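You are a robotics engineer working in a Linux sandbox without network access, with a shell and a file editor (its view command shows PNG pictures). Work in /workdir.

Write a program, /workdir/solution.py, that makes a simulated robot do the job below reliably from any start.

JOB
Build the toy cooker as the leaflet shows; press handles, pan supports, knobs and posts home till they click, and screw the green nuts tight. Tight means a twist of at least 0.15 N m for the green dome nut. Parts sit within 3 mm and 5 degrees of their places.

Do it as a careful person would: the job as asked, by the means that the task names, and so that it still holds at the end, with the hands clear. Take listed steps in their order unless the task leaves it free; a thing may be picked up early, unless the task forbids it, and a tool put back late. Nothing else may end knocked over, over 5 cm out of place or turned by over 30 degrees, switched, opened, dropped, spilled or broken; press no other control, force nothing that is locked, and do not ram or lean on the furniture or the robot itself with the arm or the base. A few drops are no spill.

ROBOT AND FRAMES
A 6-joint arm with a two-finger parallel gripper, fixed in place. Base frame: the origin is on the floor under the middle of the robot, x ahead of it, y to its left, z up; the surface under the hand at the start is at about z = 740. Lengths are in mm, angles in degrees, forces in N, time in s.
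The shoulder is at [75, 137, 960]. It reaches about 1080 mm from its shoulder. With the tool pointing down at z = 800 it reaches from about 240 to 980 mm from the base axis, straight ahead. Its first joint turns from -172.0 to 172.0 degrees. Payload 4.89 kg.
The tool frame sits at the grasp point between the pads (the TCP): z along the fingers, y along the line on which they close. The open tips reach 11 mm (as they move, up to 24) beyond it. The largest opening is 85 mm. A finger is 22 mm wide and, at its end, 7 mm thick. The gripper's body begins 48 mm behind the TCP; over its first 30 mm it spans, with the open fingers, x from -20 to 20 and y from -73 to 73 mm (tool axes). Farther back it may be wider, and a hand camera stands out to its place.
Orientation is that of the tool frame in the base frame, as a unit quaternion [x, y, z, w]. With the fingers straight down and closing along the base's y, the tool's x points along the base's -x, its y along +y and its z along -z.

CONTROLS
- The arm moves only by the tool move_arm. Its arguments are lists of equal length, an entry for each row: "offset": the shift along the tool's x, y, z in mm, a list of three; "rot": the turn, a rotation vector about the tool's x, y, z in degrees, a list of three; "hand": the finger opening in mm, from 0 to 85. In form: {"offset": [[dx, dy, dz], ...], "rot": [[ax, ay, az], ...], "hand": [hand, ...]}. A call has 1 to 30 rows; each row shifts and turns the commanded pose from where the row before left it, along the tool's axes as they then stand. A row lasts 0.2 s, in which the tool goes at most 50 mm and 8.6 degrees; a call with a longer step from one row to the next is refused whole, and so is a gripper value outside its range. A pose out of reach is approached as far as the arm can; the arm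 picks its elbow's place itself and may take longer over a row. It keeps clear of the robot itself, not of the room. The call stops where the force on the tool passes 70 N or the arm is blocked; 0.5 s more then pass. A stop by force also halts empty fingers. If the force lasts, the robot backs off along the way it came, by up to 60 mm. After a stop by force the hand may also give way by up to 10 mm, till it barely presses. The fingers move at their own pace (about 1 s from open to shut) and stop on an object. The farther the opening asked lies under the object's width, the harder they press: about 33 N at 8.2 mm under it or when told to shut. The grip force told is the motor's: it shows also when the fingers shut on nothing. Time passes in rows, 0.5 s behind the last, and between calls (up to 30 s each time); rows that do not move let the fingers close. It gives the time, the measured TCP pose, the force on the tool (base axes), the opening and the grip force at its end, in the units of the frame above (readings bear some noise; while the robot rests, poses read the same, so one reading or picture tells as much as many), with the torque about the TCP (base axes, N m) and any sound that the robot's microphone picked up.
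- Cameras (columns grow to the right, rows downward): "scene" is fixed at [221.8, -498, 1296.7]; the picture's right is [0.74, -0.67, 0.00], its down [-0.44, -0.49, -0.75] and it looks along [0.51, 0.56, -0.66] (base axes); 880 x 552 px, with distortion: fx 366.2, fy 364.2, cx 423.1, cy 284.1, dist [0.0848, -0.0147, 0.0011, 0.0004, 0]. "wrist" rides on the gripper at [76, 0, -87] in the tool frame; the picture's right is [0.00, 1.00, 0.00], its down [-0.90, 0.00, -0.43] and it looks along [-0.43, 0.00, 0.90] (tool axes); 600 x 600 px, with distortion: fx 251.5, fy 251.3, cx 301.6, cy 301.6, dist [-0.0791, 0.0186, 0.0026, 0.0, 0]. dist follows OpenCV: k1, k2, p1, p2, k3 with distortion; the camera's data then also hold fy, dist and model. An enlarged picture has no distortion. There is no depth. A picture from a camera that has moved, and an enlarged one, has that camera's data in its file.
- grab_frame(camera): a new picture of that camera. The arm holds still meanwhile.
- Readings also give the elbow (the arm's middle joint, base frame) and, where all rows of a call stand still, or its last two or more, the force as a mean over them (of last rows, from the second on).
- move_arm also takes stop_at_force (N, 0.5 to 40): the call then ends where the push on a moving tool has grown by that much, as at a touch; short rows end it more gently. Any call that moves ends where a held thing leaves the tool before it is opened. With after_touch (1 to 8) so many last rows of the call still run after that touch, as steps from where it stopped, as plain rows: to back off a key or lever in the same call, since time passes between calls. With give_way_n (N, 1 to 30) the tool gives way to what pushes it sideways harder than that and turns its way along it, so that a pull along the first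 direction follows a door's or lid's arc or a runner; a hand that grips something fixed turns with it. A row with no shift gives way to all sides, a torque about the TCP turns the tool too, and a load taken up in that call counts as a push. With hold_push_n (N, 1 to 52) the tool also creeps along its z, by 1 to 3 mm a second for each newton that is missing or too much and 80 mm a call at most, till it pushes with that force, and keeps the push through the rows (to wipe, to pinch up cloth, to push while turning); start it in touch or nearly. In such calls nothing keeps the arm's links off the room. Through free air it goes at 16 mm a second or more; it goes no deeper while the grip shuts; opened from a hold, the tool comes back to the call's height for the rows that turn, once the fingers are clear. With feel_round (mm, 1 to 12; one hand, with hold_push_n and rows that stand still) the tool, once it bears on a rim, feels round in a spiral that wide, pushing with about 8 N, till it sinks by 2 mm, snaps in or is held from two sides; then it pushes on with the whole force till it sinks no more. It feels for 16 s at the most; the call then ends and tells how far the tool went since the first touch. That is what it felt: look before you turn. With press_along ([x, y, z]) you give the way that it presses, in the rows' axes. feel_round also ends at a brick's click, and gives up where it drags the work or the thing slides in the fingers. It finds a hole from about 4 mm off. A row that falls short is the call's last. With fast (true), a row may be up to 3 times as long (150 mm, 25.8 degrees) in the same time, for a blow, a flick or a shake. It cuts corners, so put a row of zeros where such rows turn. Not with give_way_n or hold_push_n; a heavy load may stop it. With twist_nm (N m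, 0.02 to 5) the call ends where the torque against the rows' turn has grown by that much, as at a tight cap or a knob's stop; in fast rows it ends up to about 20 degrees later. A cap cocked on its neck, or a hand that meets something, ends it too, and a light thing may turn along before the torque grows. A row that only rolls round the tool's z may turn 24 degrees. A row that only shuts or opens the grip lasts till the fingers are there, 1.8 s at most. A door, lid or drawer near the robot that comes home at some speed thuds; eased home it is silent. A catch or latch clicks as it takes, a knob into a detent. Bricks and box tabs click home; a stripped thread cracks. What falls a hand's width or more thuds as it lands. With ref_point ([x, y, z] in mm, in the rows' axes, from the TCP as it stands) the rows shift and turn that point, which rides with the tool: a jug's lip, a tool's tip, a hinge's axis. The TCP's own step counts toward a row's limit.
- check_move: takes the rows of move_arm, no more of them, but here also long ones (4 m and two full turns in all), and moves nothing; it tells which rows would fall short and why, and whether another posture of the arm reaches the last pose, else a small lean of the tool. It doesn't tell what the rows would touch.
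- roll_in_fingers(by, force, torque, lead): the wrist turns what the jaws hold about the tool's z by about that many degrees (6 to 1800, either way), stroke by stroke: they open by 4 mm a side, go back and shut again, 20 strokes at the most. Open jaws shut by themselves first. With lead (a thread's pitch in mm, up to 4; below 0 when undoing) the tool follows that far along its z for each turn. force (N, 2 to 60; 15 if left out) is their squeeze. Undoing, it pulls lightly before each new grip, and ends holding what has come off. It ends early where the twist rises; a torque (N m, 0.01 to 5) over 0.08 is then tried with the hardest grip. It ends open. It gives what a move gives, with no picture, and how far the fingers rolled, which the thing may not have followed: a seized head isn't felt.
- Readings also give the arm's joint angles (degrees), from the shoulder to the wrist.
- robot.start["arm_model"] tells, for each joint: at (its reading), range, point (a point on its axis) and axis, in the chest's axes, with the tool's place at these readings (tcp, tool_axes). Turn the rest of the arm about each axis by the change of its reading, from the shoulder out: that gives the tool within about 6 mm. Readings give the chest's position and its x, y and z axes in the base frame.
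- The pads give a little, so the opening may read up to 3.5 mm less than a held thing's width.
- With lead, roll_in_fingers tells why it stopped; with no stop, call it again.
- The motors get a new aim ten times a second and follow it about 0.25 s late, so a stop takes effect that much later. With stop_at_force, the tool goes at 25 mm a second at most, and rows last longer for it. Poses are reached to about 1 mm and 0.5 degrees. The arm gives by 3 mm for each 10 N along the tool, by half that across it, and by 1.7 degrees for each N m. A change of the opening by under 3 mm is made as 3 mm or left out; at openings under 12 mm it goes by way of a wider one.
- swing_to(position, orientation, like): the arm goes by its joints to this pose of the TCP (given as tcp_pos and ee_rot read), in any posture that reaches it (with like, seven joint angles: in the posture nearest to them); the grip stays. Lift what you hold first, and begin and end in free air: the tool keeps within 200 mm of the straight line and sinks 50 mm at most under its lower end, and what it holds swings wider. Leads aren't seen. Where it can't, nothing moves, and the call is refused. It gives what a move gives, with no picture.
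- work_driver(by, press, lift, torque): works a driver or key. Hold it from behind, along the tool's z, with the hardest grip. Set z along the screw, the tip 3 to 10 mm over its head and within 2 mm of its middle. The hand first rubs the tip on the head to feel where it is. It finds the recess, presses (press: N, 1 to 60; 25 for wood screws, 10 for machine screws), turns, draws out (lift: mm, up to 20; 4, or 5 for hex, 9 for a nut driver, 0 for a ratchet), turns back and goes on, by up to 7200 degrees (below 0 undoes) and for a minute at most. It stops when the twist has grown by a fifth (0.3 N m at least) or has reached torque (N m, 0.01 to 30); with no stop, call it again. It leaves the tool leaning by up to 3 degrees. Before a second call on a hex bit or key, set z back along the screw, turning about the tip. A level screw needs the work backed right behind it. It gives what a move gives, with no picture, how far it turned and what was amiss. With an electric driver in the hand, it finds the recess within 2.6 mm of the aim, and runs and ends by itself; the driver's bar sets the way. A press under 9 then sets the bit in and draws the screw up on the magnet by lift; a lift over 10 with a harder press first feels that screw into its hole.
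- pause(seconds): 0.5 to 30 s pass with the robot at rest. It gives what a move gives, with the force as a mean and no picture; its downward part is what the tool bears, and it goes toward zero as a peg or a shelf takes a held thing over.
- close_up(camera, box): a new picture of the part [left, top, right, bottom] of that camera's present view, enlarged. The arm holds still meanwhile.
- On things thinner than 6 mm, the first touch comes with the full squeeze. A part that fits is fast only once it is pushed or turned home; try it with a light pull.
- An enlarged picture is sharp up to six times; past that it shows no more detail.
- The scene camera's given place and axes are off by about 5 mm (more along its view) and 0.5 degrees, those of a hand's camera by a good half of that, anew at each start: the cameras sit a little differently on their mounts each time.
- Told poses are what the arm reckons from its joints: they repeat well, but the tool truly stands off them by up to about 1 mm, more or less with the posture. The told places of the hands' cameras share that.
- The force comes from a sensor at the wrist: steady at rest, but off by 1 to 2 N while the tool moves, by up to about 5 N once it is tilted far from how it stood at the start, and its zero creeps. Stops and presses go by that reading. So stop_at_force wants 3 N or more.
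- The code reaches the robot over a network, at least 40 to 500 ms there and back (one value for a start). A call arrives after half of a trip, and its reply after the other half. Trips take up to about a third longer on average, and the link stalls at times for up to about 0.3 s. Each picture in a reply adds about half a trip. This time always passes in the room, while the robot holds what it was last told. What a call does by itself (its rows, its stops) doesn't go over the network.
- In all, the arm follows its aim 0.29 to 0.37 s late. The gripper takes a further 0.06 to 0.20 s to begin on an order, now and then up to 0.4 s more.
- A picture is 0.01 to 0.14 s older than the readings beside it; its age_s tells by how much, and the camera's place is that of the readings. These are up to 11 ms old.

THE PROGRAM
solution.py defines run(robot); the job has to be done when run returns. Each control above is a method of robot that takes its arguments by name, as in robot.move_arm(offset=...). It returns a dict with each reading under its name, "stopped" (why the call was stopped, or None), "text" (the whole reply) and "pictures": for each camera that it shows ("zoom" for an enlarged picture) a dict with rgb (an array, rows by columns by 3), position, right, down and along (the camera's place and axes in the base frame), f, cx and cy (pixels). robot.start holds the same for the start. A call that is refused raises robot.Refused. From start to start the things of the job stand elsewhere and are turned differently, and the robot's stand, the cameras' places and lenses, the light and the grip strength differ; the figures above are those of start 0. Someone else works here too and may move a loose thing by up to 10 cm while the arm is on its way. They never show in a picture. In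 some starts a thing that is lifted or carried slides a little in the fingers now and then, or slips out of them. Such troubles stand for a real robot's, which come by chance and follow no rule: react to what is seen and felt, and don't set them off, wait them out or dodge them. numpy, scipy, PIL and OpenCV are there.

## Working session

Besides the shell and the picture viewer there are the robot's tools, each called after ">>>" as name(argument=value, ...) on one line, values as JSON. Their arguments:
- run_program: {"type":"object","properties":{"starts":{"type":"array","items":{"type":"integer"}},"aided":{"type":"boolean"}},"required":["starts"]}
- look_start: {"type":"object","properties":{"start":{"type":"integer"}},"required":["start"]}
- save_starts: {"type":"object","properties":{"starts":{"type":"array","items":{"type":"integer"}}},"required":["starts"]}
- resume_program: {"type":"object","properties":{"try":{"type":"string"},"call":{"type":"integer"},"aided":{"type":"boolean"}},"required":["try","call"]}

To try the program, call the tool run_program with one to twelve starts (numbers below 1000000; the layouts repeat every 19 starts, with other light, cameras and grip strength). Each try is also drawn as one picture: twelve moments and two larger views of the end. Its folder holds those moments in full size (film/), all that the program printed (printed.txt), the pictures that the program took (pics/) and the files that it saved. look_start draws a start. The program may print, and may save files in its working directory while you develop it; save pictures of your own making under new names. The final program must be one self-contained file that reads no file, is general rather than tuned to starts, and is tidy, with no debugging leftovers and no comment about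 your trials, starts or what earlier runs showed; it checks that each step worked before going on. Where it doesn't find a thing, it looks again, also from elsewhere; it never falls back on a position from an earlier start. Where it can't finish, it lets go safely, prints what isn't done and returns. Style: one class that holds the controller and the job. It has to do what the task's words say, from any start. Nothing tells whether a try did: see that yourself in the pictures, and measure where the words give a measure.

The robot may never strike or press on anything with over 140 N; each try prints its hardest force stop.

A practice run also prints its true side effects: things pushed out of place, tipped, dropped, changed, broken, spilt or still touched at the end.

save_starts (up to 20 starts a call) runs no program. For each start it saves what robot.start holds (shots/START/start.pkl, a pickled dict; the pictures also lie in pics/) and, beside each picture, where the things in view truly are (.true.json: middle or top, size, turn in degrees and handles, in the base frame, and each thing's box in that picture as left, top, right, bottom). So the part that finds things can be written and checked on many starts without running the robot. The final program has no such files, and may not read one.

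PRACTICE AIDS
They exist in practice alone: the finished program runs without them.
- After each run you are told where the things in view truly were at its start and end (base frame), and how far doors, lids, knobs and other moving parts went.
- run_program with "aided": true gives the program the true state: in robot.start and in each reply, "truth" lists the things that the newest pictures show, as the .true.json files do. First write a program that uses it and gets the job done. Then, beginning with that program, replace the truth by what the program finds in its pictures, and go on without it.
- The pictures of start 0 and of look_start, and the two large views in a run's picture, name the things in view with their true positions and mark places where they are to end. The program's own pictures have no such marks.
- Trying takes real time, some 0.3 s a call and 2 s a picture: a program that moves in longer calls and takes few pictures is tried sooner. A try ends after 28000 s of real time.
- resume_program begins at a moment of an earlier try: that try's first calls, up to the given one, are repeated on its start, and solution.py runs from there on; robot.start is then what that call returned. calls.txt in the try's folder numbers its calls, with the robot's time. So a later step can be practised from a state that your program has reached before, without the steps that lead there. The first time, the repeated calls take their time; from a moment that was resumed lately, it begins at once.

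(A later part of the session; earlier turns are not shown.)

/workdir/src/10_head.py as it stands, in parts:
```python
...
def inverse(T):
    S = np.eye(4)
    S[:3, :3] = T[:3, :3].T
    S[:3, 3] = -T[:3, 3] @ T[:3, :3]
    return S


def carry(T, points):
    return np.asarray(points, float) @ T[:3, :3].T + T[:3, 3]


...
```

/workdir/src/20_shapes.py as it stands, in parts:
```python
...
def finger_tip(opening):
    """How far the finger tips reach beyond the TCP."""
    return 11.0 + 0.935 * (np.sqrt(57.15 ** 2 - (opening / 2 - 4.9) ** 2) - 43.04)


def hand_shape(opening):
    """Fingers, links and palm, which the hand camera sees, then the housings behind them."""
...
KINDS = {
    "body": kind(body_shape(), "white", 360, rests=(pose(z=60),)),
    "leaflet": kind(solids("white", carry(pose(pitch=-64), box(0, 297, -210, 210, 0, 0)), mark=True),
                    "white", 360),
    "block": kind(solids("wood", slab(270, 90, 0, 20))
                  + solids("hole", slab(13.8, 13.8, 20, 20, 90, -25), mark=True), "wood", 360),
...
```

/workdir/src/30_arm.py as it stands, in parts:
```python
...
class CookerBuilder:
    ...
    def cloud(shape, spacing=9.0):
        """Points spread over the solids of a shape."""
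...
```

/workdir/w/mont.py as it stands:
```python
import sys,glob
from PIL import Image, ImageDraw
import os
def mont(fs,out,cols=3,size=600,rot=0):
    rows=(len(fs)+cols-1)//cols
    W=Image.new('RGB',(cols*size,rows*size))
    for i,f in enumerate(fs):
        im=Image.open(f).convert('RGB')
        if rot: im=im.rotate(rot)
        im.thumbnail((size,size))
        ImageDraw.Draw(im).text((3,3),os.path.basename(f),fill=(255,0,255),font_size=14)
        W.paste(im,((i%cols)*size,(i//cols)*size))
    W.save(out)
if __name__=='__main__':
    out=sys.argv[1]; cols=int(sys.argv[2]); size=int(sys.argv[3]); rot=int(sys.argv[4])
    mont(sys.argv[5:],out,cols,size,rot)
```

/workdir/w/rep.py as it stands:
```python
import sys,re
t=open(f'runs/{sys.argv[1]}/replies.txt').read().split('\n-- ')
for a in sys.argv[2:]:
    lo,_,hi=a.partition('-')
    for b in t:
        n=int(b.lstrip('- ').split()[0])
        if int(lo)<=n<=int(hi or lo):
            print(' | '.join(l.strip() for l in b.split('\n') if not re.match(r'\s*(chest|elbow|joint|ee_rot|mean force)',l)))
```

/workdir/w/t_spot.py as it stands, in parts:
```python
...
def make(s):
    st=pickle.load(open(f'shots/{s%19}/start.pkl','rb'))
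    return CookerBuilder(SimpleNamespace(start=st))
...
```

View /workdir/w/a.png

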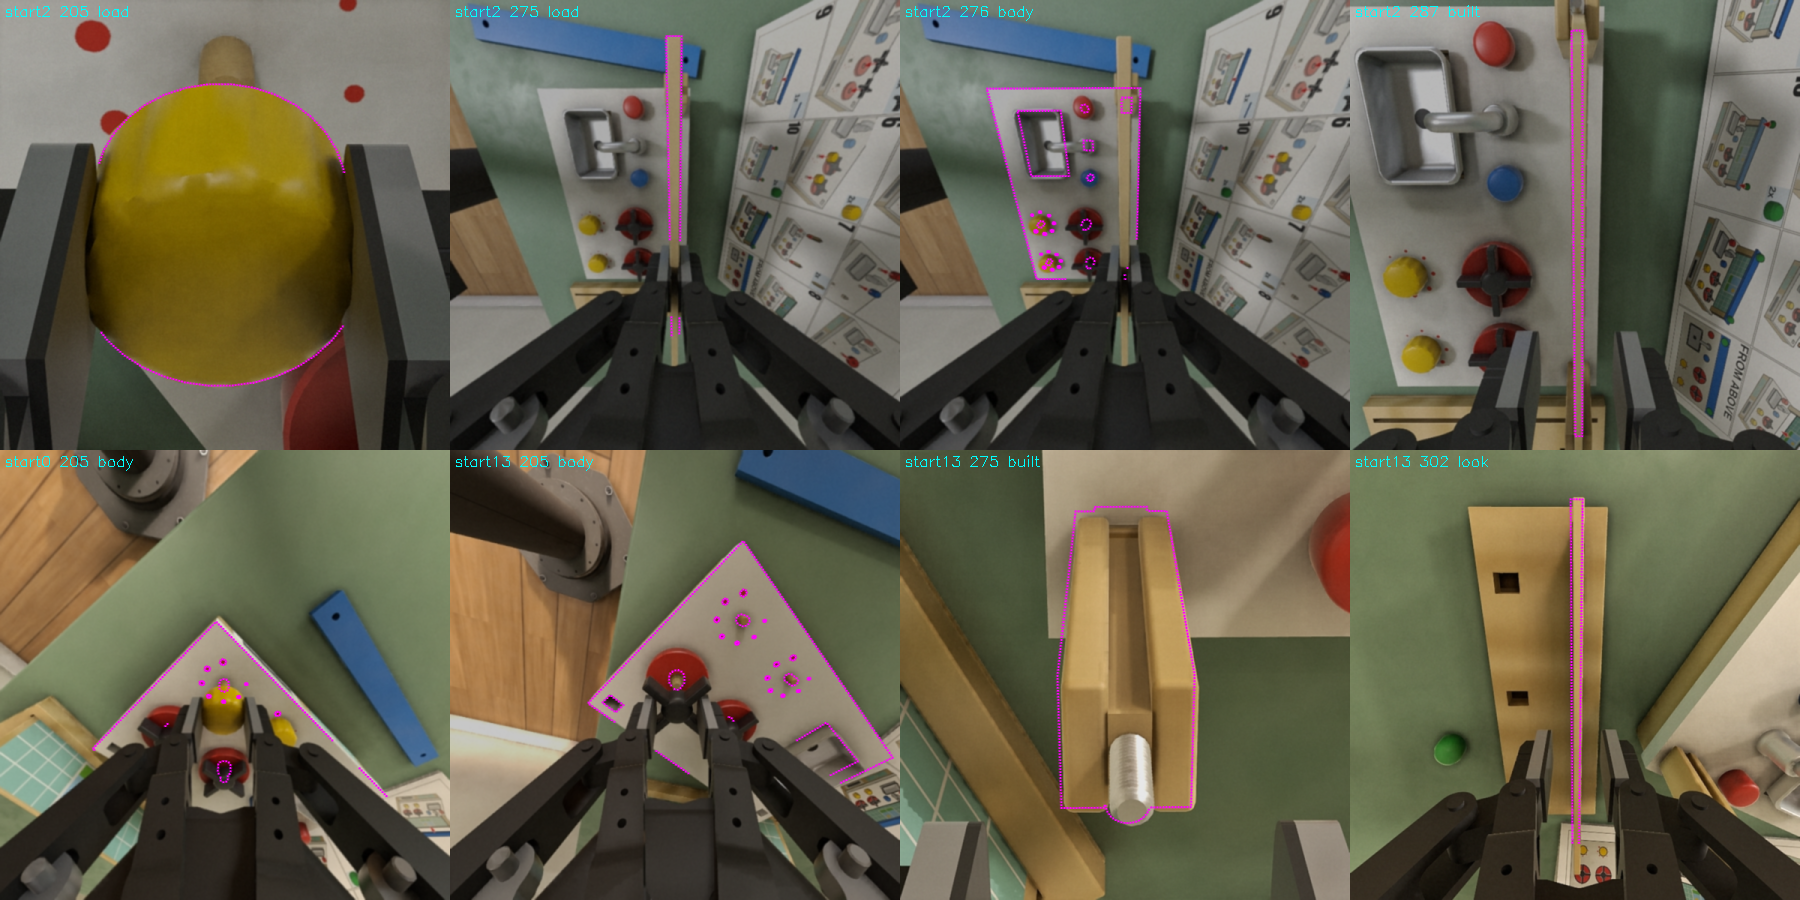

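```bash
cd /workdir && for r in runs/013_start* runs/012_start17; do echo "## $r"; grep -E "\] load " $r/log.txt | sed -E 's/\[([0-9]+) [0-9]+\] load /\1 /; s/share //' | awk '{printf "%s; ", $0} END {print ""}' | sed -E 's/ +/ /g; s/([0-9]\.[0-9])[0-9]/\1/g' ; done | cut -c1-1200; grep -h -E "\] body " runs/013_start*/log.txt | awk '{print $NF}' | sort -n | head -20 | tr '\n' ' '
```

```text
## runs/013_start0
34 sink [ 1.5 0.4 0.2 -0.0 0.5 -0.3] 0.3; 52 spout [-0.7 0.8 -0.1 -1.3 -0.2 0.5] 0.3; 71 red handle [-0.6 0.6 0.6 -0.0 -0.2 -0.0] 0.9; 94 blue handle [-0.2 0.6 1.0 0.0 0.4 0.0] 0.9; 111 ring [ 0.5 0.6 0.0 -0.1 0.2 -0.0] 0.8; 128 ring [ 0.1 0.6 0.2 0.1 -0.1 -0.0] 0.8; 149 support [-1.0 0.6 1. -0.0 0.0 -0.1] 0.6; 166 support [-0.5 0.7 0.9 0.0 0.1 -0.2] 0.6; 183 knob [ 1.2 0.7 -2.0 -0.0 -0.5 0.1] 0.9; 204 knob [ 1.7 0.7 -1.4 0.0 -0.6 0.0] 1.0; 
## runs/013_start13
34 sink [ 1.2 0.7 -0.8 -0.1 -0.6 -0.1] 0.4; 53 spout [-0.0 0.7 0.2 0.7 -0.7 -0.3] 0.7; 68 spout [-0.2 0.2 -0.1 -0.4 -0.2 -0.3] 0.0; 90 red handle [-0.2 0.6 0.4 0.0 0.0 0.0] 0.9; 115 blue handle [-0.2 0.5 0.9 -0.0 0.5 -0.0] 0.9; 132 ring [ 0.1 0.5 0.2 0.0 -0.1 0.0] 0.8; 150 ring [ 0.0 0.5 0.4 0.3 -0.2 0.0] 0.7; 170 support [-1. 0.6 0.6 0.0 0.1 -0.0] 0.6; 191 support [ 0.2 0.5 0.0 0.0 0.1 -0.1] 1.0; 204 support [-0.9 0.6 0.7 -0.0 0.3 -0. ] 0.6; 225 knob [ 1.1 0.6 -2.0 0.0 -1.1 0.0] 0.9; 247 knob [ 1.6 0.6 -1.9 -0.0 -1.0 0.1] 0.9; 265 post [-0.0 0.5 -0.3 0.2 -0.2 0. ] 0.6; 290 post [-0.1 0.5 -0. 0.1 -0.2 0.0] 0.6; 316 panel [ 0.0 0.2 -0.0 0.0 0.1 0.1] 0.8; 337 rail [ 0.1 0.4 0.2 -0. -0.2 0.1] 0.9; 354 nut [-0.6 0.6 0.5 0.0 0.4 0.0] 0.8; 379 nut [-0.2 0.6 0.3 -0.0 0.4 0.0] 0.8; 
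## runs/013_start15
34 sink [-0.2 0.5 0.7 -0.1 -0.3 0.3] 0.3; 
## runs/013_start16
34 sink [ 1.3 0.0 0.0 -0.0 0.9 -0.3] 0.2; 
## runs/013_start2
33 sink [ 0.8 -0.2 0.9 -0.0 1.0 0.2] 0.3; 52 spout [-0.2 -0.1 0.2 1.9 -0.4 0.7] 0.3; 74 red handle [-0.8 -0.2 0.8 0.0 -0.3 0.0] 0.9; 99 blue handle [-1.2 -0.2 1.4 -0.0 0.6 -0.0] 0.9; 116 ring [-0.1 -0.1 0.4 -0.0 -0.1 -0.0] 0.8; 133 ring [-0.1 -0.2 0.6 -0.3 -0.1 -0.0] 0.8; 151 support [-0.0 -0.2 1.1 -0.1 0.0 0.3] 0.6; 168 support [ 0.2 -0.2 0.9 -0.1 0.2 0.3] 0.6; 185 knob [ 0.6 -0.2 -0.9 -0.0 -0.2 0.0] 0.9; 205 knob [ 0.2 -0.1 -1.7 -0. -0.9 0.0] 0.9; 224 post [ 0.0 -0.1 0.4 -0.0 -0.4 0.0] 0.6; 250 post [-0.0 -0.1 -0.1 -0.2 -0.4 0.1] 0.6; 275 panel [-0.7 -0.0 0.0 -0.0 -0.1 0.0] 0.8; 297 rail [-0.2 -0.2 0.2 -0. -0.3 -0.0] 1.0; 310 rail [ 0.8 -0.3 0.6 -0. -0. 0.0] 0.9; 327 nut [-0.3 -0.2 0.5 0.1 0.3 -0.0] 0.8; 347 nut [-0.6 -0.2 1.0 -0.0 -0.6 -0.0] 0.6; 
## runs/013_start3
33 sink [ 0.6 0.5 0.9 -0.0 1.0 -0.3] 0.3; 52 spout [-0.4 0.8 0.4 1.1 -0.8 -0.5] 0.7; 65 spout [-1.0 0.5 -0. 0.3 -0.7 1.3] 0.3; 85 red handle [-0.4 0.8 0.5 0.0 -0.2 -0. ] 0.9; 110 blue handle [-0.2 0.7 0.9 -0.0 0.2 -0.0] 0.9; 128 ring [-0.0 0.7 0.0 0.0 0.3 0.0] 0.8; 145 ring [-0.1 0.7 0.1 -0.1 -0.0 0.0] 0.8; 165 support [-0.3 0.7 0.3 -0.1 0.1 -0.3] 0.6; 186 support [-1.3 0.7 0.8 -0.1 0.4 -0.3] 0.6; 204 knob [ 0.5 0.7 -1.3 0.0 -0.0 0.1 ] 0.9; 222 knob [ 0.8 0.7 -1.7 -0.0 -0.8 0.0] 0.9; 240 post [-0.5 0.5 0.2 0.1 -0.4 0.1] 0.6; 266 post [-0.3 0.4 0.0 -0. -0.5 -0.1] 0.4; 287 panel [ 0.0 0.5 -0. 0.1 0.0 -0.3] 0.8; 307 rail [-0.3 0.7 0.3 0. -0.5 -0.0] 1.0; 320 rail [ 0.5 0.3 0.0 -0. 0.1 -0.0] 0.9; 338 nut [-0.5 0.8 0.2 0.1 0.3 -0.0] 0.8; 359 nut [-0.6 0.7 1.1 -0.2 -0.8 0.0] 0.9; 
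## runs/013_start8
34 sink [ 0.2 0.1 0.9 -0.3 0.4 0.0] 0.6; 47 sink [ 1. -0. 0.4 -0.0 0.7 -0.0] 0.2; 65 spout [ 3.4 -0.1 -2.0 -5.4 1.7 -3.6] 0.7; 78 spout [-1.0 0.3 0.0 0.8 -0.7 1.4] 0.3; 99 red handle [-1. 0.1 1.2 -0.0 0.5 0.0] 0.9; 126 blue handle [-0.3 0.1 0.2 -0.0 0.2 0.1] 0.8; 139 blue handle [-0.9 0.1 0.8 0.0 0.5 0.0] 0.9; 163 ring [-0.6 0.1 0.3 0.0 0.0 -0.0] 0.8; 182 ring [-0.5 0.1 -0.0 0.3 0.0 -0.0] 0.8; 199 support [ 0.1 0.1 0.6 0.1 0.1 -0.0] 0.6; 220 support [-0.7 0.1 0.6 0.0 0.2 0.0] 0.6; 239 knob [ 0.9 0.1 -1.5 0.0 -0.3 0.1] 0.9; 257 knob [ 0.7 0.1 -2.1 0.0 -0.4 0.0] 0.9; 276 post [-0.5 0.0 -0.5 0.3 -0.1 -0.0] 0.6; 295 post [-0.1 0.1 -0.1 -0.3 0.3 0.1] 0.4; 315 panel [-0.4 -0.1 0.1 -0.0 -0.2 0.1] 0.8; 336 rail [ 0.4 -0.0 0.2 -0. 0.0 0.0] 0.9; 353 nut [-0.7 0.0 -3.2 -0.0 0.7 -0.0] 0.8; 374 nut [-0.2 0.1 0.4 0.0 -2.1 -0.0] 0.6; 387 nut [-0.2 0.0 0.0 0.0 0.0 0.0] 0.7; 
## runs/013_start9
34 sink [ 1.8 0.4 -0.7 -0.0 -0.3 -0.0] 0.5; 54 spout [-1.0 0.1 0.0 1.4 -0.7 1.0] 0.3; 74 red handle [-0.2 0.1 1.1 -0.0 -0. 0.0] 0.9; 97 blue handle [-0.9 0.1 1.0 -0.1 -0.0 -0.0] 0.9; 118 ring [0.1 0.1 0.4 0.1 0.1 0.1] 0.8; 139 ring [ 0.0 0.1 0.3 0.0 -0.2 0.0] 0.8; 156 support [-0.3 0.2 0.5 0.0 -0.0 -0.0] 1.0; 169 support [-0.9 0.2 1.0 -0.0 -0.0 0.0] 0.6; 187 support [-0.4 0.1 0.5 -0.0 0.0 0.1] 0.6; 208 knob [ 1.2 0.2 -1.6 0.0 0.5 0.0] 1.0; 221 knob [ 0.5 0.2 -0.8 -0.0 -0.0 0.0] 0.9; 241 knob [ 1.1 0.2 -1.0 -0.0 -0. -0.0] 0.9; 259 post [ 1.6 0.4 1.6 0.0 -1.8 0.0] 0.6; 279 post [-0.4 0.1 0.0 -0.0 -1.0 -0.0] 0.4; 303 panel [ 0.0 0.0 -0.1 0.0 0.1 0.0] 0.9; 323 rail [ 0.4 -0.4 0.2 0.0 0.3 0.4] 0.8; 342 nut [-0.7 0.3 0.6 -0.0 -0.0 0.0] 0.9; 363 nut [-1.2 0.3 -1.8 -0.0 0.5 -0.0] 0.9; 
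## runs/012_start17
34 sink [ 1.2 0.2 -0.6 -0.0 -0.4 -0.0] 0.3; 57 spout [-0.1 1. -0.0 -1.7 -0.0 2.2] 0.0; 85 blue handle [-1.1 0.4 -0.9 -0.0 0.8 0.0] 0.9; 111 ring [-0.4 0.3 0.4 -0.1 0.5 0.0] 0.8; 133 ring [-0.4 0.3 0.3 -0.1 0.3 0.0] 0.8; 154 support [-0.6 0.4 0.8 -0.1 0.2 -0.0] 0.6; 180 support [-0.6 0.3 1.0 -0.2 0.4 -0.0] 0.6; 206 knob [ 0.6 0.3 -1.0 0.0 0.4 -0.0] 0.9; 
0.00 0.02)] 0.06)] 0.06)] 0.12)] 0.33 0.33)] 0.44 0.44 0.47 0.49 0.50 0.53 0.54 0.54 0.54 0.54 0.55 0.55 0.56 
```

```bash
cd /workdir && python3 w/rec.py 013_start0,013_start3,013_start8,013_start13 load,built sink,spout 4 400
```

```text
(no output)
```

View /workdir/w/a.png

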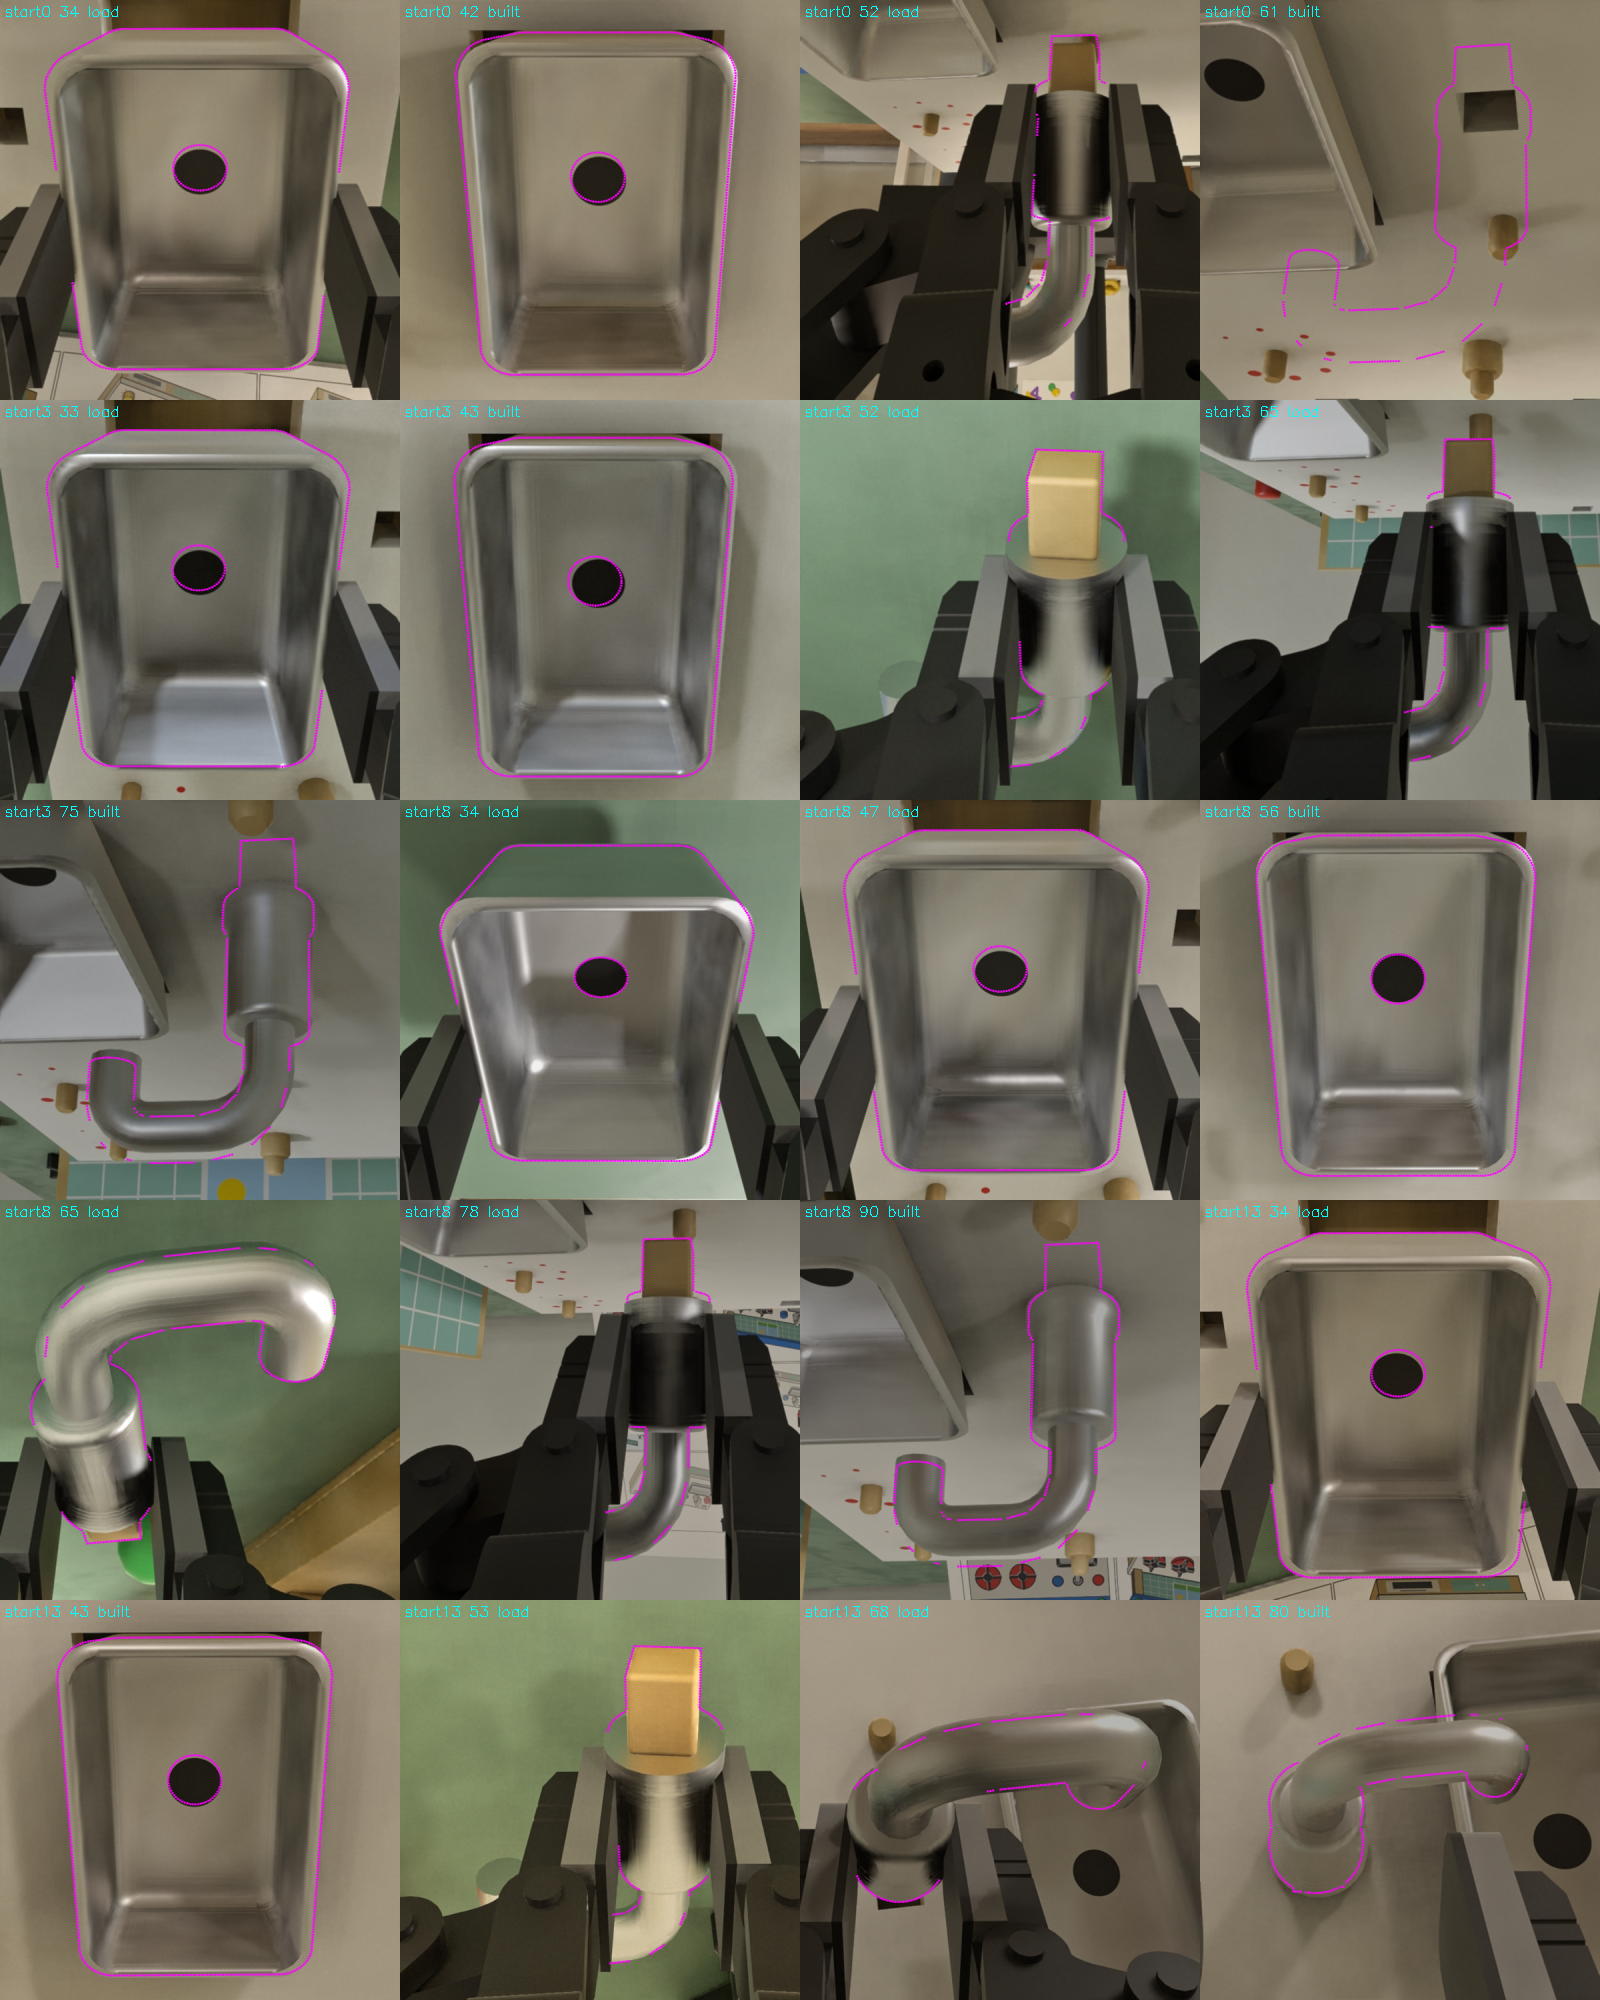

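```bash
cd /workdir && awk '/===== 1 spout/,/===== 2/' runs/013_start0/log.txt | cut -c1-200; python3 w/rep.py 013_start0 53-61 | cut -c1-420; for s in 2 3 8 9 13; do awk '/===== 1 spout/,/===== 2/' runs/013_start$s/log.txt | grep -E "grip|above|down|felt|pressed|eased" | cut -c1-130; done
```

```text
[42 92] ===== 1 spout
[45 101] look spout [ 2.13 -0.02  0.    0.   -0.    1.57] share 0.59
[49 110] grip spout lean 58 off [0.02 0.   0.27] width 19.2 force 30.0 [-0.7, 0.5, -0.2]
[50 112] lifted 19.2 None [0.1, 1.0, -0.9]
[52 118] load spout [-0.76  0.84 -0.17 -1.31 -0.24  0.53] share 0.31
[53 118] body [0.18 0.46 0.23 0.   0.   0.05] share 0.84
[54 121] above off [-0.05  0.24 17.1   0.14  0.26  0.04] F [-1.3, 0.3, 1.3] w 19.2 clicks 0 
[55 122] down off [ 0.42  0.36 10.93  0.12  0.15  0.04] F [-0.6, -0.2, 0.8] w 19.2 clicks 0 stopped in row 5: the force on the tool changed by
[56 127] felt off [ 0.5   1.27 -0.1   0.33 -0.13  0.  ] F [-1.9, -0.2, 2.8] w 19.2 clicks 0 stopped in row 4: it sank and bears again, or is h
[57 129] pressed off [ 0.43  1.16 -0.16  0.35 -0.25 -0.11] F [-2.4, 0.4, 8.2] w 19.2 clicks 0 
[58 130] eased off [ 0.55  1.26  0.03  0.32 -0.24  0.  ] F [-1.3, 0.5, 1.4] w 19.2 clicks 0 
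[61 135] ===== 2 red handle
53 grab_frame {'camera': 'wrist'} | taken
54 move_arm {'offset': [12.3, 0.1, 16.8], 'rot': 5, 'hand': 8.600000000000001} | time: 120.7 | tcp_pos: [780.3, -84.8, 843.6] | wrist_force: [-1.3, 0.3, 1.3] | wrist_torque: [-0.05, -0.17, 0.07] | grip_width: 19.2 | gripper_force: 31.0
55 move_arm {'offset': [11.8, 0.5, 16.8], 'rot': 8, 'hand': 8.600000000000001, 'stop_at_force': 6} | time: 122.3 | tcp_pos: [779.9, -85.0, 837.4] | wrist_force: [-0.6, -0.2, 0.8] | wrist_torque: [-0.04, -0.01, 0.07] | grip_width: 19.2 | gripper_force: 29.8 | stopped in row 5: the force on the tool changed by as much as was asked; the commanded pose now lies on the row's line, as far along as the tool got
56 move_arm {'offset': [0.0, 0.0, 0.0], 'rot': 4, 'hand': 8.600000000000001, 'hold_push_n': 12, 'press_along': [0.572, 0.0222, 0.8199], 'feel_round': 3} | time: 126.7 | tcp_pos: [780.1, -85.8, 826.3] | wrist_force: [-1.9, -0.2, 2.8] | wrist_torque: [-0.1, -0.09, 0.05] | grip_width: 19.2 | gripper_force: 30.3 | the tool went since the first touch: [0.0, -0.7, -11.0] | stopped in row 4: it sank and bears again, or is h
57 move_arm {'offset': [0.0, 0.0, 0.0], 'rot': 6, 'hand': 8.600000000000001, 'hold_push_n': 8, 'press_along': [0.5758, 0.018, 0.8174]} | time: 128.7 | tcp_pos: [780.2, -85.7, 826.2] | wrist_force: [-2.4, 0.4, 8.2] | wrist_torque: [-0.13, -0.06, 0.02] | grip_width: 19.2 | gripper_force: 30.6
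58 move_arm {'offset': [0.0, 0.0, 0.0], 'rot': 5, 'hand': 8.600000000000001, 'hold_push_n': 2, 'press_along': [0.5774, 0.0174, 0.8163]} | time: 130.4 | tcp_pos: [780.1, -85.8, 826.4] | wrist_force: [-1.3, 0.5, 1.4] | wrist_torque: [-0.11, -0.13, 0.08] | grip_width: 19.2 | gripper_force: 30.7
59 move_arm {'offset': [0.0, 0.0, 0.0], 'rot': 4, 'hand': 32.6} | time: 132.4 | tcp_pos: [780.3, -85.7, 825.8] | wrist_force: [-1.6, 1.2, 0.9] | wrist_torque: [-0.14, -0.16, 0.13] | grip_width: 33.1 | gripper_force: 0.1 | heard: thud, thud
60 move_arm {'offset': [-36.4, -3.5, -65.9], 'rot': 8, 'hand': 32.6} | time: 134.8 | tcp_pos: [788.4, -83.1, 900.4] | wrist_force: [-0.8, 0.6, 0.6] | wrist_torque: [-0.08, -0.06, 0.08] | grip_width: 33.1 | gripper_force: 0.1
61 close_up {'camera': 'wrist', 'box': [218, 210, 338, 330]} | 4.90 times; it has an f, cx and cy of its own
[49 104] grip spout lean 45 off [-0.35  0.    1.27] width 18.9 force 38.4 [2.4, 2.4, -0.5]
[58 120] above off [ 0.56 -0.24 18.03 -0.18 -0.29 -0.11] F [0.2, 0.2, -0.7] w 18.9 clicks 0 
[59 122] down off [-0.19  0.19 -1.51  0.08 -0.19 -0.09] F [-0.8, -0.7, 1.5] w 18.9 clicks 0 
[60 124] pressed off [-0.2   0.18 -1.64  0.1  -0.37 -0.16] F [-1.5, -0.8, 8.1] w 18.9 clicks 0 
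[61 126] eased off [-0.22  0.14 -1.53  0.15 -0.12 -0.05] F [-0.5, -0.4, 2.0] w 18.9 clicks 0 
[49 106] grip spout lean 0 off [ 0.39 -0.    0.6 ] width 18.7 force 38.2 [-0.4, 0.1, 0.4]
[62 134] grip spout lean 45 off [ 0.04  0.   -0.55] width 18.7 force 36.1 [-1.6, -0.4, -0.4]
[68 146] above off [-0.15  0.24 17.17  0.01  0.38 -0.18] F [0.6, -2.2, -1.8] w 18.7 clicks 0 
[69 147] down off [ 0.34  0.3  12.72  0.18  0.19 -0.19] F [0.7, -2.4, -2.0] w 18.7 clicks 0 stopped in row 4: the force on the too
[70 150] felt off [ 0.55 -0.31 -2.18  0.55 -0.78 -0.17] F [1.1, -2.3, -1.2] w 18.7 clicks 0 stopped in row 4: it sank and bears ag
[71 152] pressed off [ 0.65 -0.24 -2.21  0.6  -1.   -0.31] F [-1.6, -2.2, 7.4] w 18.7 clicks 0 
[72 154] eased off [ 0.66 -0.14 -2.21  0.6  -1.   -0.31] F [-0.1, -2.5, 2.6] w 18.7 clicks 0 
[62 140] grip spout lean -28 off [-0.83  0.   -1.64] width 21.3 force 33.8 [-0.9, 0.4, 1.0]
[75 171] grip spout lean 45 off [ 0.28 -0.    0.2 ] width 18.6 force 30.8 [-1.5, 0.5, -0.3]
[83 189] above off [ 0.3  -0.12 17.4  -0.1  -0.05 -0.16] F [-1.8, 0.0, -1.2] w 18.6 clicks 0 
[84 190] down off [ 1.06 -0.11 12.33 -0.09 -0.15 -0.16] F [-0.5, 0.0, -0.4] w 18.6 clicks 0 stopped in row 4: the force on the too
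[85 194] felt off [ 1.27  0.13 -2.2   0.37 -0.71  0.55] F [-1.5, 0.7, 0.1] w 18.6 clicks 0 stopped in row 4: it sank and bears aga
[86 196] pressed off [ 1.4   0.16 -2.13  0.29 -1.22  0.51] F [-1.2, 1.2, 8.3] w 18.6 clicks 0 
[87 198] eased off [ 1.49  0.16 -2.12  0.34 -0.96  0.66] F [-1.5, 0.4, 1.3] w 18.6 clicks 0 
[50 104] grip spout lean 45 off [-1.38  0.    0.85] width 18.8 force 28.7 [0.1, -1.0, -0.7]
[58 122] above off [ 0.15  0.13 17.71  0.03  0.21  0.02] F [-0.1, -0.8, -0.8] w 18.8 clicks 0 
[59 123] down off [ 0.39 -0.22 12.83  0.1   0.14  0.06] F [-0.3, -1.6, -0.1] w 18.8 clicks 0 stopped in row 4: the force on the to
[60 142] felt off [ 0.   -3.06 -2.53 -0.3  -0.23 -4.11] F [-5.4, 6.3, 4.3] w 18.8 clicks 0 
[61 144] pressed off [ 0.21 -2.61 -2.55 -0.23 -0.45 -4.07] F [-15.0, 17.8, 31.9] w 18.8 clicks 0 
[62 145] eased off [ 0.33 -2.61 -2.54 -0.26 -0.48 -4.  ] F [-3.5, 4.3, 1.4] w 18.8 clicks 0 
[50 107] grip spout lean 0 off [-0.09 -0.   -1.26] width 18.7 force 31.3 [-1.4, 0.3, 1.0]
[64 137] grip spout lean -45 off [-0.39  0.    0.27] width 18.7 force 29.0 [-1.0, -1.1, 0.4]
[74 156] above off [-0.35  0.3  17.85  0.    0.2  -0.24] F [-0.2, 0.8, 1.7] w 18.7 clicks 0 
[75 158] down off [ 0.41  0.13 -3.45  0.    0.2  -0.24] F [-0.4, -0.2, 0.7] w 18.7 clicks 0 
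[76 160] pressed off [ 0.3   0.32 -4.57 -0.11 -0.03 -0.16] F [-1.2, 0.4, 7.5] w 18.7 clicks 0 
[77 162] eased off [ 0.37  0.32 -4.52  0.02  0.1  -0.23] F [-0.8, 0.1, 2.1] w 18.7 clicks 0 
```

```bash
cd /workdir && ls runs/013_start0/film; python3 - <<'E'
from PIL import Image
import glob
fs=sorted(glob.glob('runs/013_start0/film/*.png'))
ims=[Image.open(f).convert('RGB') for f in fs]
print(ims[0].size)
E
ls runs/013_start0/pics | grep png | tr '\n' ' '
```

```text
00_0s.png
01_22s.png
02_64s.png
03_82s.png
04_107s.png
05_135s.png
06_170s.png
07_204s.png
08_242s.png
09_288s.png
10_360s.png
11_413s.png
(640, 400)
000_scene.png 000_wrist.png 002_wrist.png 005_wrist.png 007_wrist.png 010_wrist.png 012_wrist.png 015_wrist.png 018_wrist.png 020_wrist.png 023_wrist.png 025_wrist.png 028_wrist.png 030_wrist.png 033_zoom.png 043_zoom.png 044_wrist.png 053_zoom.png 057_zoom.png 066_zoom.png 067_wrist.png 077_zoom.png 081_zoom.png 090_zoom.png 091_wrist.png 099_zoom.png 108_zoom.png 117_zoom.png 118_wrist.png 126_zoom.png 128_zoom.png 136_zoom.png 137_wrist.png 145_zoom.png 148_zoom.png 156_zoom.png 157_wrist.png 169_zoom.png 171_zoom.png 179_zoom.png 180_wrist.png 188_zoom.png 190_zoom.png 198_zoom.png 199_wrist.png 206_zoom.png 208_zoom.png 216_zoom.png 217_wrist.png 229_zoom.png 231_zoom.png 239_zoom.png 240_wrist.png 
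```

View /workdir/runs/013_start0/film.png

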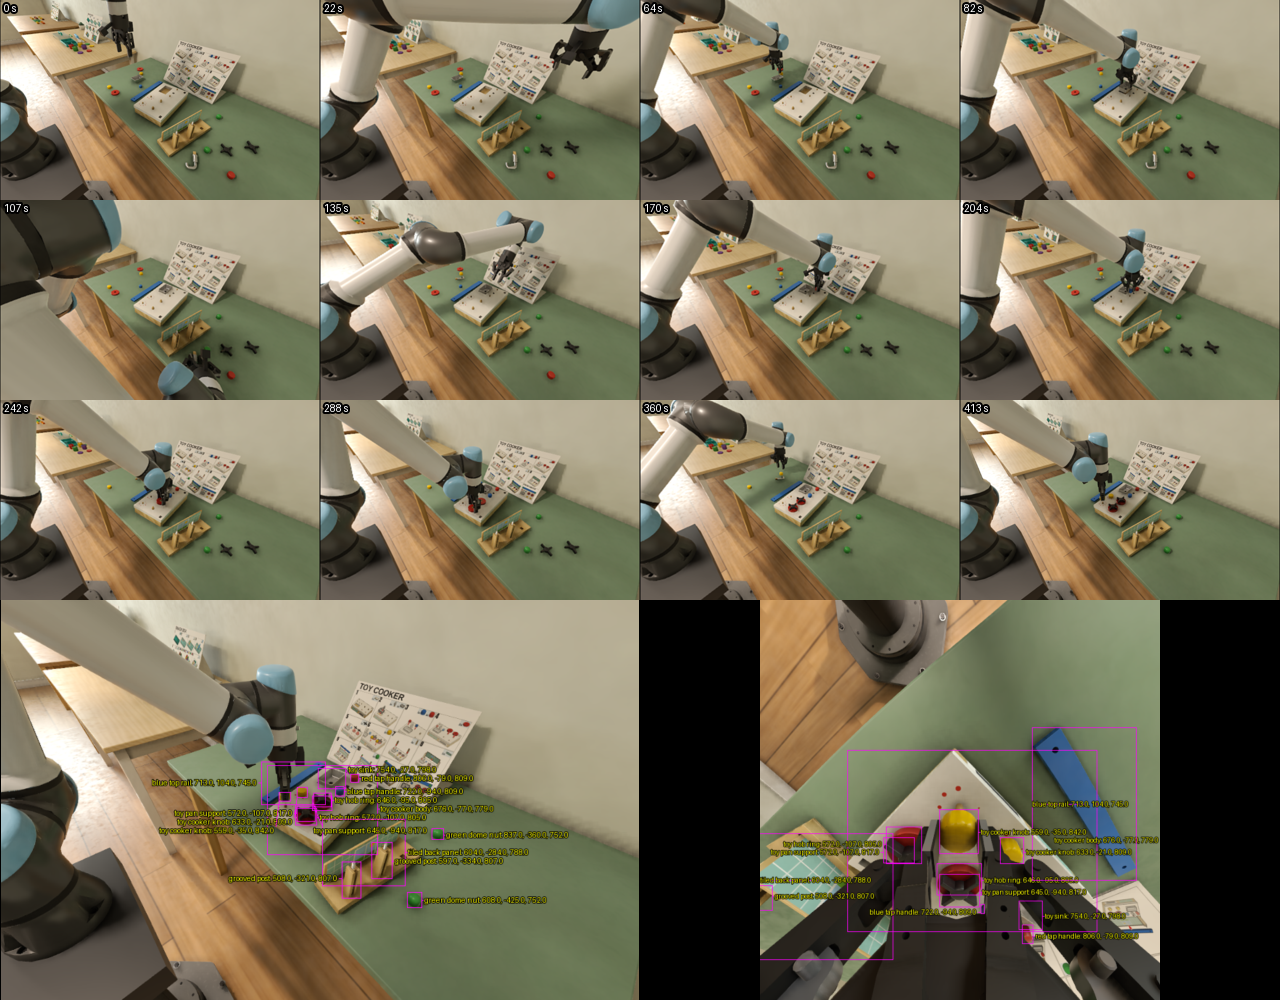

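```bash
cd /workdir && cat > w/t_sp.py <<'E'
exec(open('w/h.py').read())
b=make(0)
what=KINDS['spout']
from scipy.spatial import ConvexHull
def dense(s):
    return b.cloud(s,1.5)
tube_pts=dense(what.shape[3:])
for h in what.holds[:5]:
  for rest in what.rests[:1]:
    load=inverse(h.pose)@rest
    P=carry(load,tube_pts)
    out=[]
    for op in (18.6,25,32.6):
        g=[]
        for s in hand_shape(op)[:5]:
            eq=ConvexHull(s.corners).equations
            g.append((P@eq[:,:3].T+eq[:,3]).max(1).min())
        out.append(np.round(g,1))
    tip=carry(inverse(load),[[0,0,finger_tip(18.6)],[11,0,finger_tip(18.6)],[-11,0,finger_tip(18.6)]])
    print(h.lean, 'tool z in spout frame',inverse(load)[:3,2].round(2),'tip pts',tip.round(1).tolist(),out)
E
python3 w/t_sp.py; python3 w/rep.py 012_start17 52-57 | cut -c1-330; python3 w/mont.py w/a.png 3 600 0 runs/013_start0/pics/066_zoom.png runs/013_start0/pics/067_wrist.png runs/013_start0/pics/081_zoom.png
```

```text
45 tool z in spout frame [-0.74 -0.08 -0.67] tip pts [[-0.1, -0.0, 11.8], [7.2, 0.8, 3.6], [-7.4, -0.8, 20.1]] [array([ 4.9,  6.5, 12.8, 13.6, 40.3]), array([ 7.6,  8.8, 13.7, 15.3, 40.3]), array([ 7.6, 11.6, 15.5, 20.3, 40.3])]
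52 tool z in spout frame [-0.66 -0.07 -0.75] tip pts [[0.6, 0.1, 8.3], [8.8, 0.9, 1.1], [-7.6, -0.8, 15.6]] [array([ 5.6,  6.7, 11.1, 11.3, 34. ]), array([ 8. ,  8.9, 11.9, 14.3, 34. ]), array([ 8. , 11.8, 12.3, 19.4, 34. ])]
-45 tool z in spout frame [-0.74 -0.08 -0.67] tip pts [[-0.1, -0.0, 11.8], [-7.4, -0.8, 20.1], [7.2, 0.8, 3.6]] [array([ 6.5,  4.9, 13.6, 12.8, 40.3]), array([ 8.8,  7.6, 15.3, 13.7, 40.3]), array([11.6,  7.6, 20.3, 15.5, 40.3])]
-36 tool z in spout frame [-0.84 -0.09 -0.54] tip pts [[-1.1, -0.1, 17.4], [-7.0, -0.7, 26.7], [4.8, 0.5, 8.2]] [array([ 5.6,  4.9, 16.7, 16.3, 47.9]), array([ 8.3,  6.6, 17.4, 16.6, 47.9]), array([11.5,  5.4, 21.5, 17.5, 47.9])]
58 tool z in spout frame [-0.57 -0.06 -0.82] tip pts [[1.1, 0.1, 6.3], [10.0, 1.1, -0.0], [-7.8, -0.8, 12.7]] [array([ 5.6,  6.3,  8.6, 10.7, 29.3]), array([ 7.2,  8.8,  9.2, 13. , 29.3]), array([ 7.2, 11.5,  9.8, 18.6, 29.3])]
52 move_arm {'offset': [0.0, 0.0, 0.0], 'rot': 4, 'hand': 8.600000000000001} | time: 109.0 | tcp_pos: [537.6, -172.4, 766.2] | wrist_force: [1.5, -0.3, 0.7] | wrist_torque: [0.15, 0.12, -0.1] | grip_width: 18.7 | gripper_force: 37.2
53 move_arm {'offset': [0.0, 0.0, 0.0], 'rot': 2, 'hand': 8.600000000000001} | time: 110.0 | tcp_pos: [537.6, -172.4, 766.2] | wrist_force: [1.5, -0.4, 0.1] | wrist_torque: [0.09, 0.12, -0.1] | grip_width: 18.7 | gripper_force: 36.9
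54 move_arm {'offset': [21.2, 0.0, -21.2], 'rot': 3, 'hand': 8.600000000000001, 'stop_at_force': 25} | time: 112.1 | tcp_pos: [537.4, -172.4, 796.7] | wrist_force: [0.9, -0.8, -0.2] | wrist_torque: [0.11, 0.05, -0.05] | grip_width: 8.8 | gripper_force: 0.0 | stopped in row 3: the held thing left the tool; the commanded pose is n
55 move_arm {'offset': [-6.0, 38.8, -196.5], 'rot': 30, 'hand': 8.600000000000001} | time: 119.0 | tcp_pos: [741.3, 4.1, 891.3] | wrist_force: [1.8, -1.8, 0.5] | wrist_torque: [0.28, 0.15, -0.15] | grip_width: 8.8 | gripper_force: 0.2
56 move_arm {'offset': [19.2, 0.0, 17.1], 'rot': 4, 'hand': 8.600000000000001} | time: 120.5 | tcp_pos: [741.4, 3.7, 866.1] | wrist_force: [1.8, -1.4, 0.2] | wrist_torque: [0.19, 0.16, -0.14] | grip_width: 8.8 | gripper_force: 0.0
57 close_up {'camera': 'wrist', 'box': [183, 277, 369, 463]} | 3.10 times; it has an f, cx and cy of its own
```

View /workdir/w/a.png

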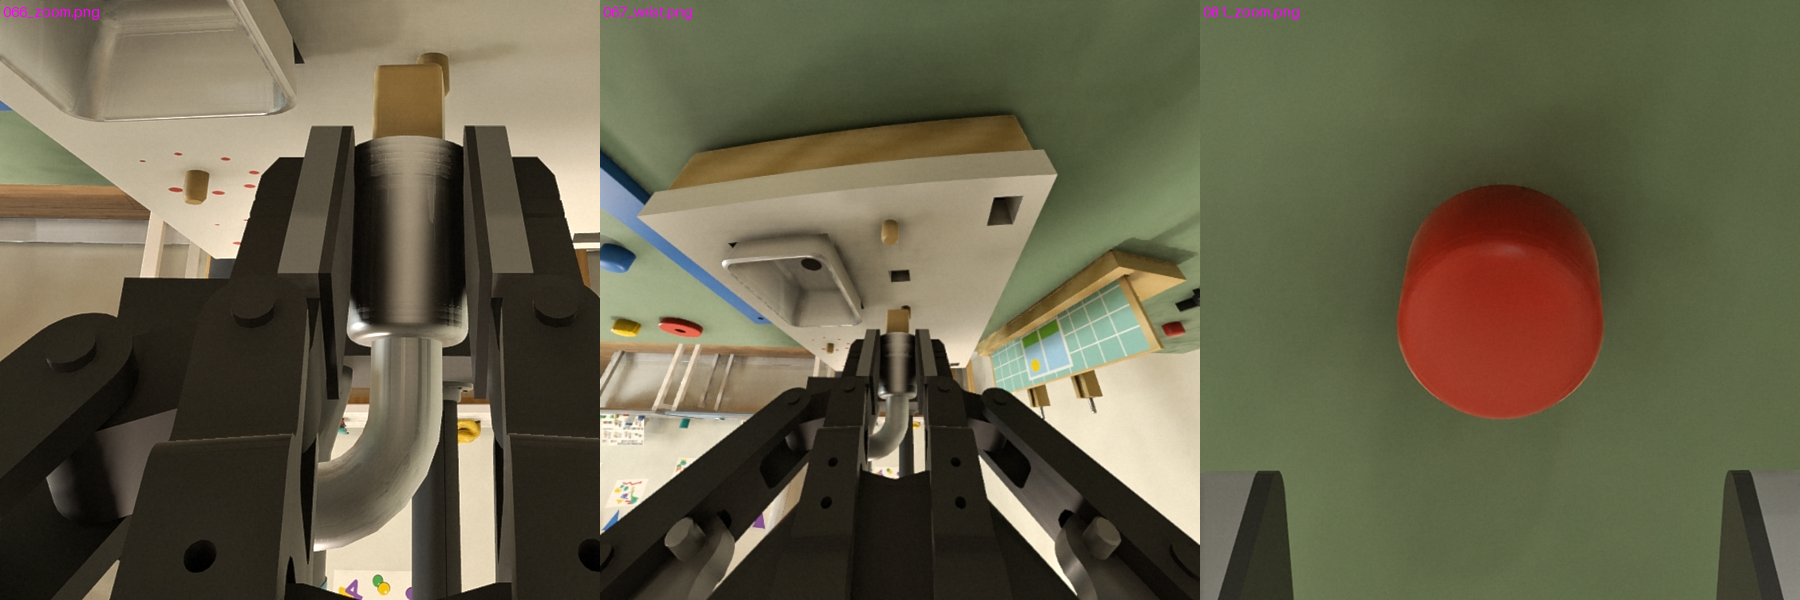

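```bash
cd /workdir && python3 w/rec.py 013_start0,013_start2,013_start3,013_start8,013_start9,013_start13,013_start16,012_start17 look spout 4 450
```

```text
(no output)
```

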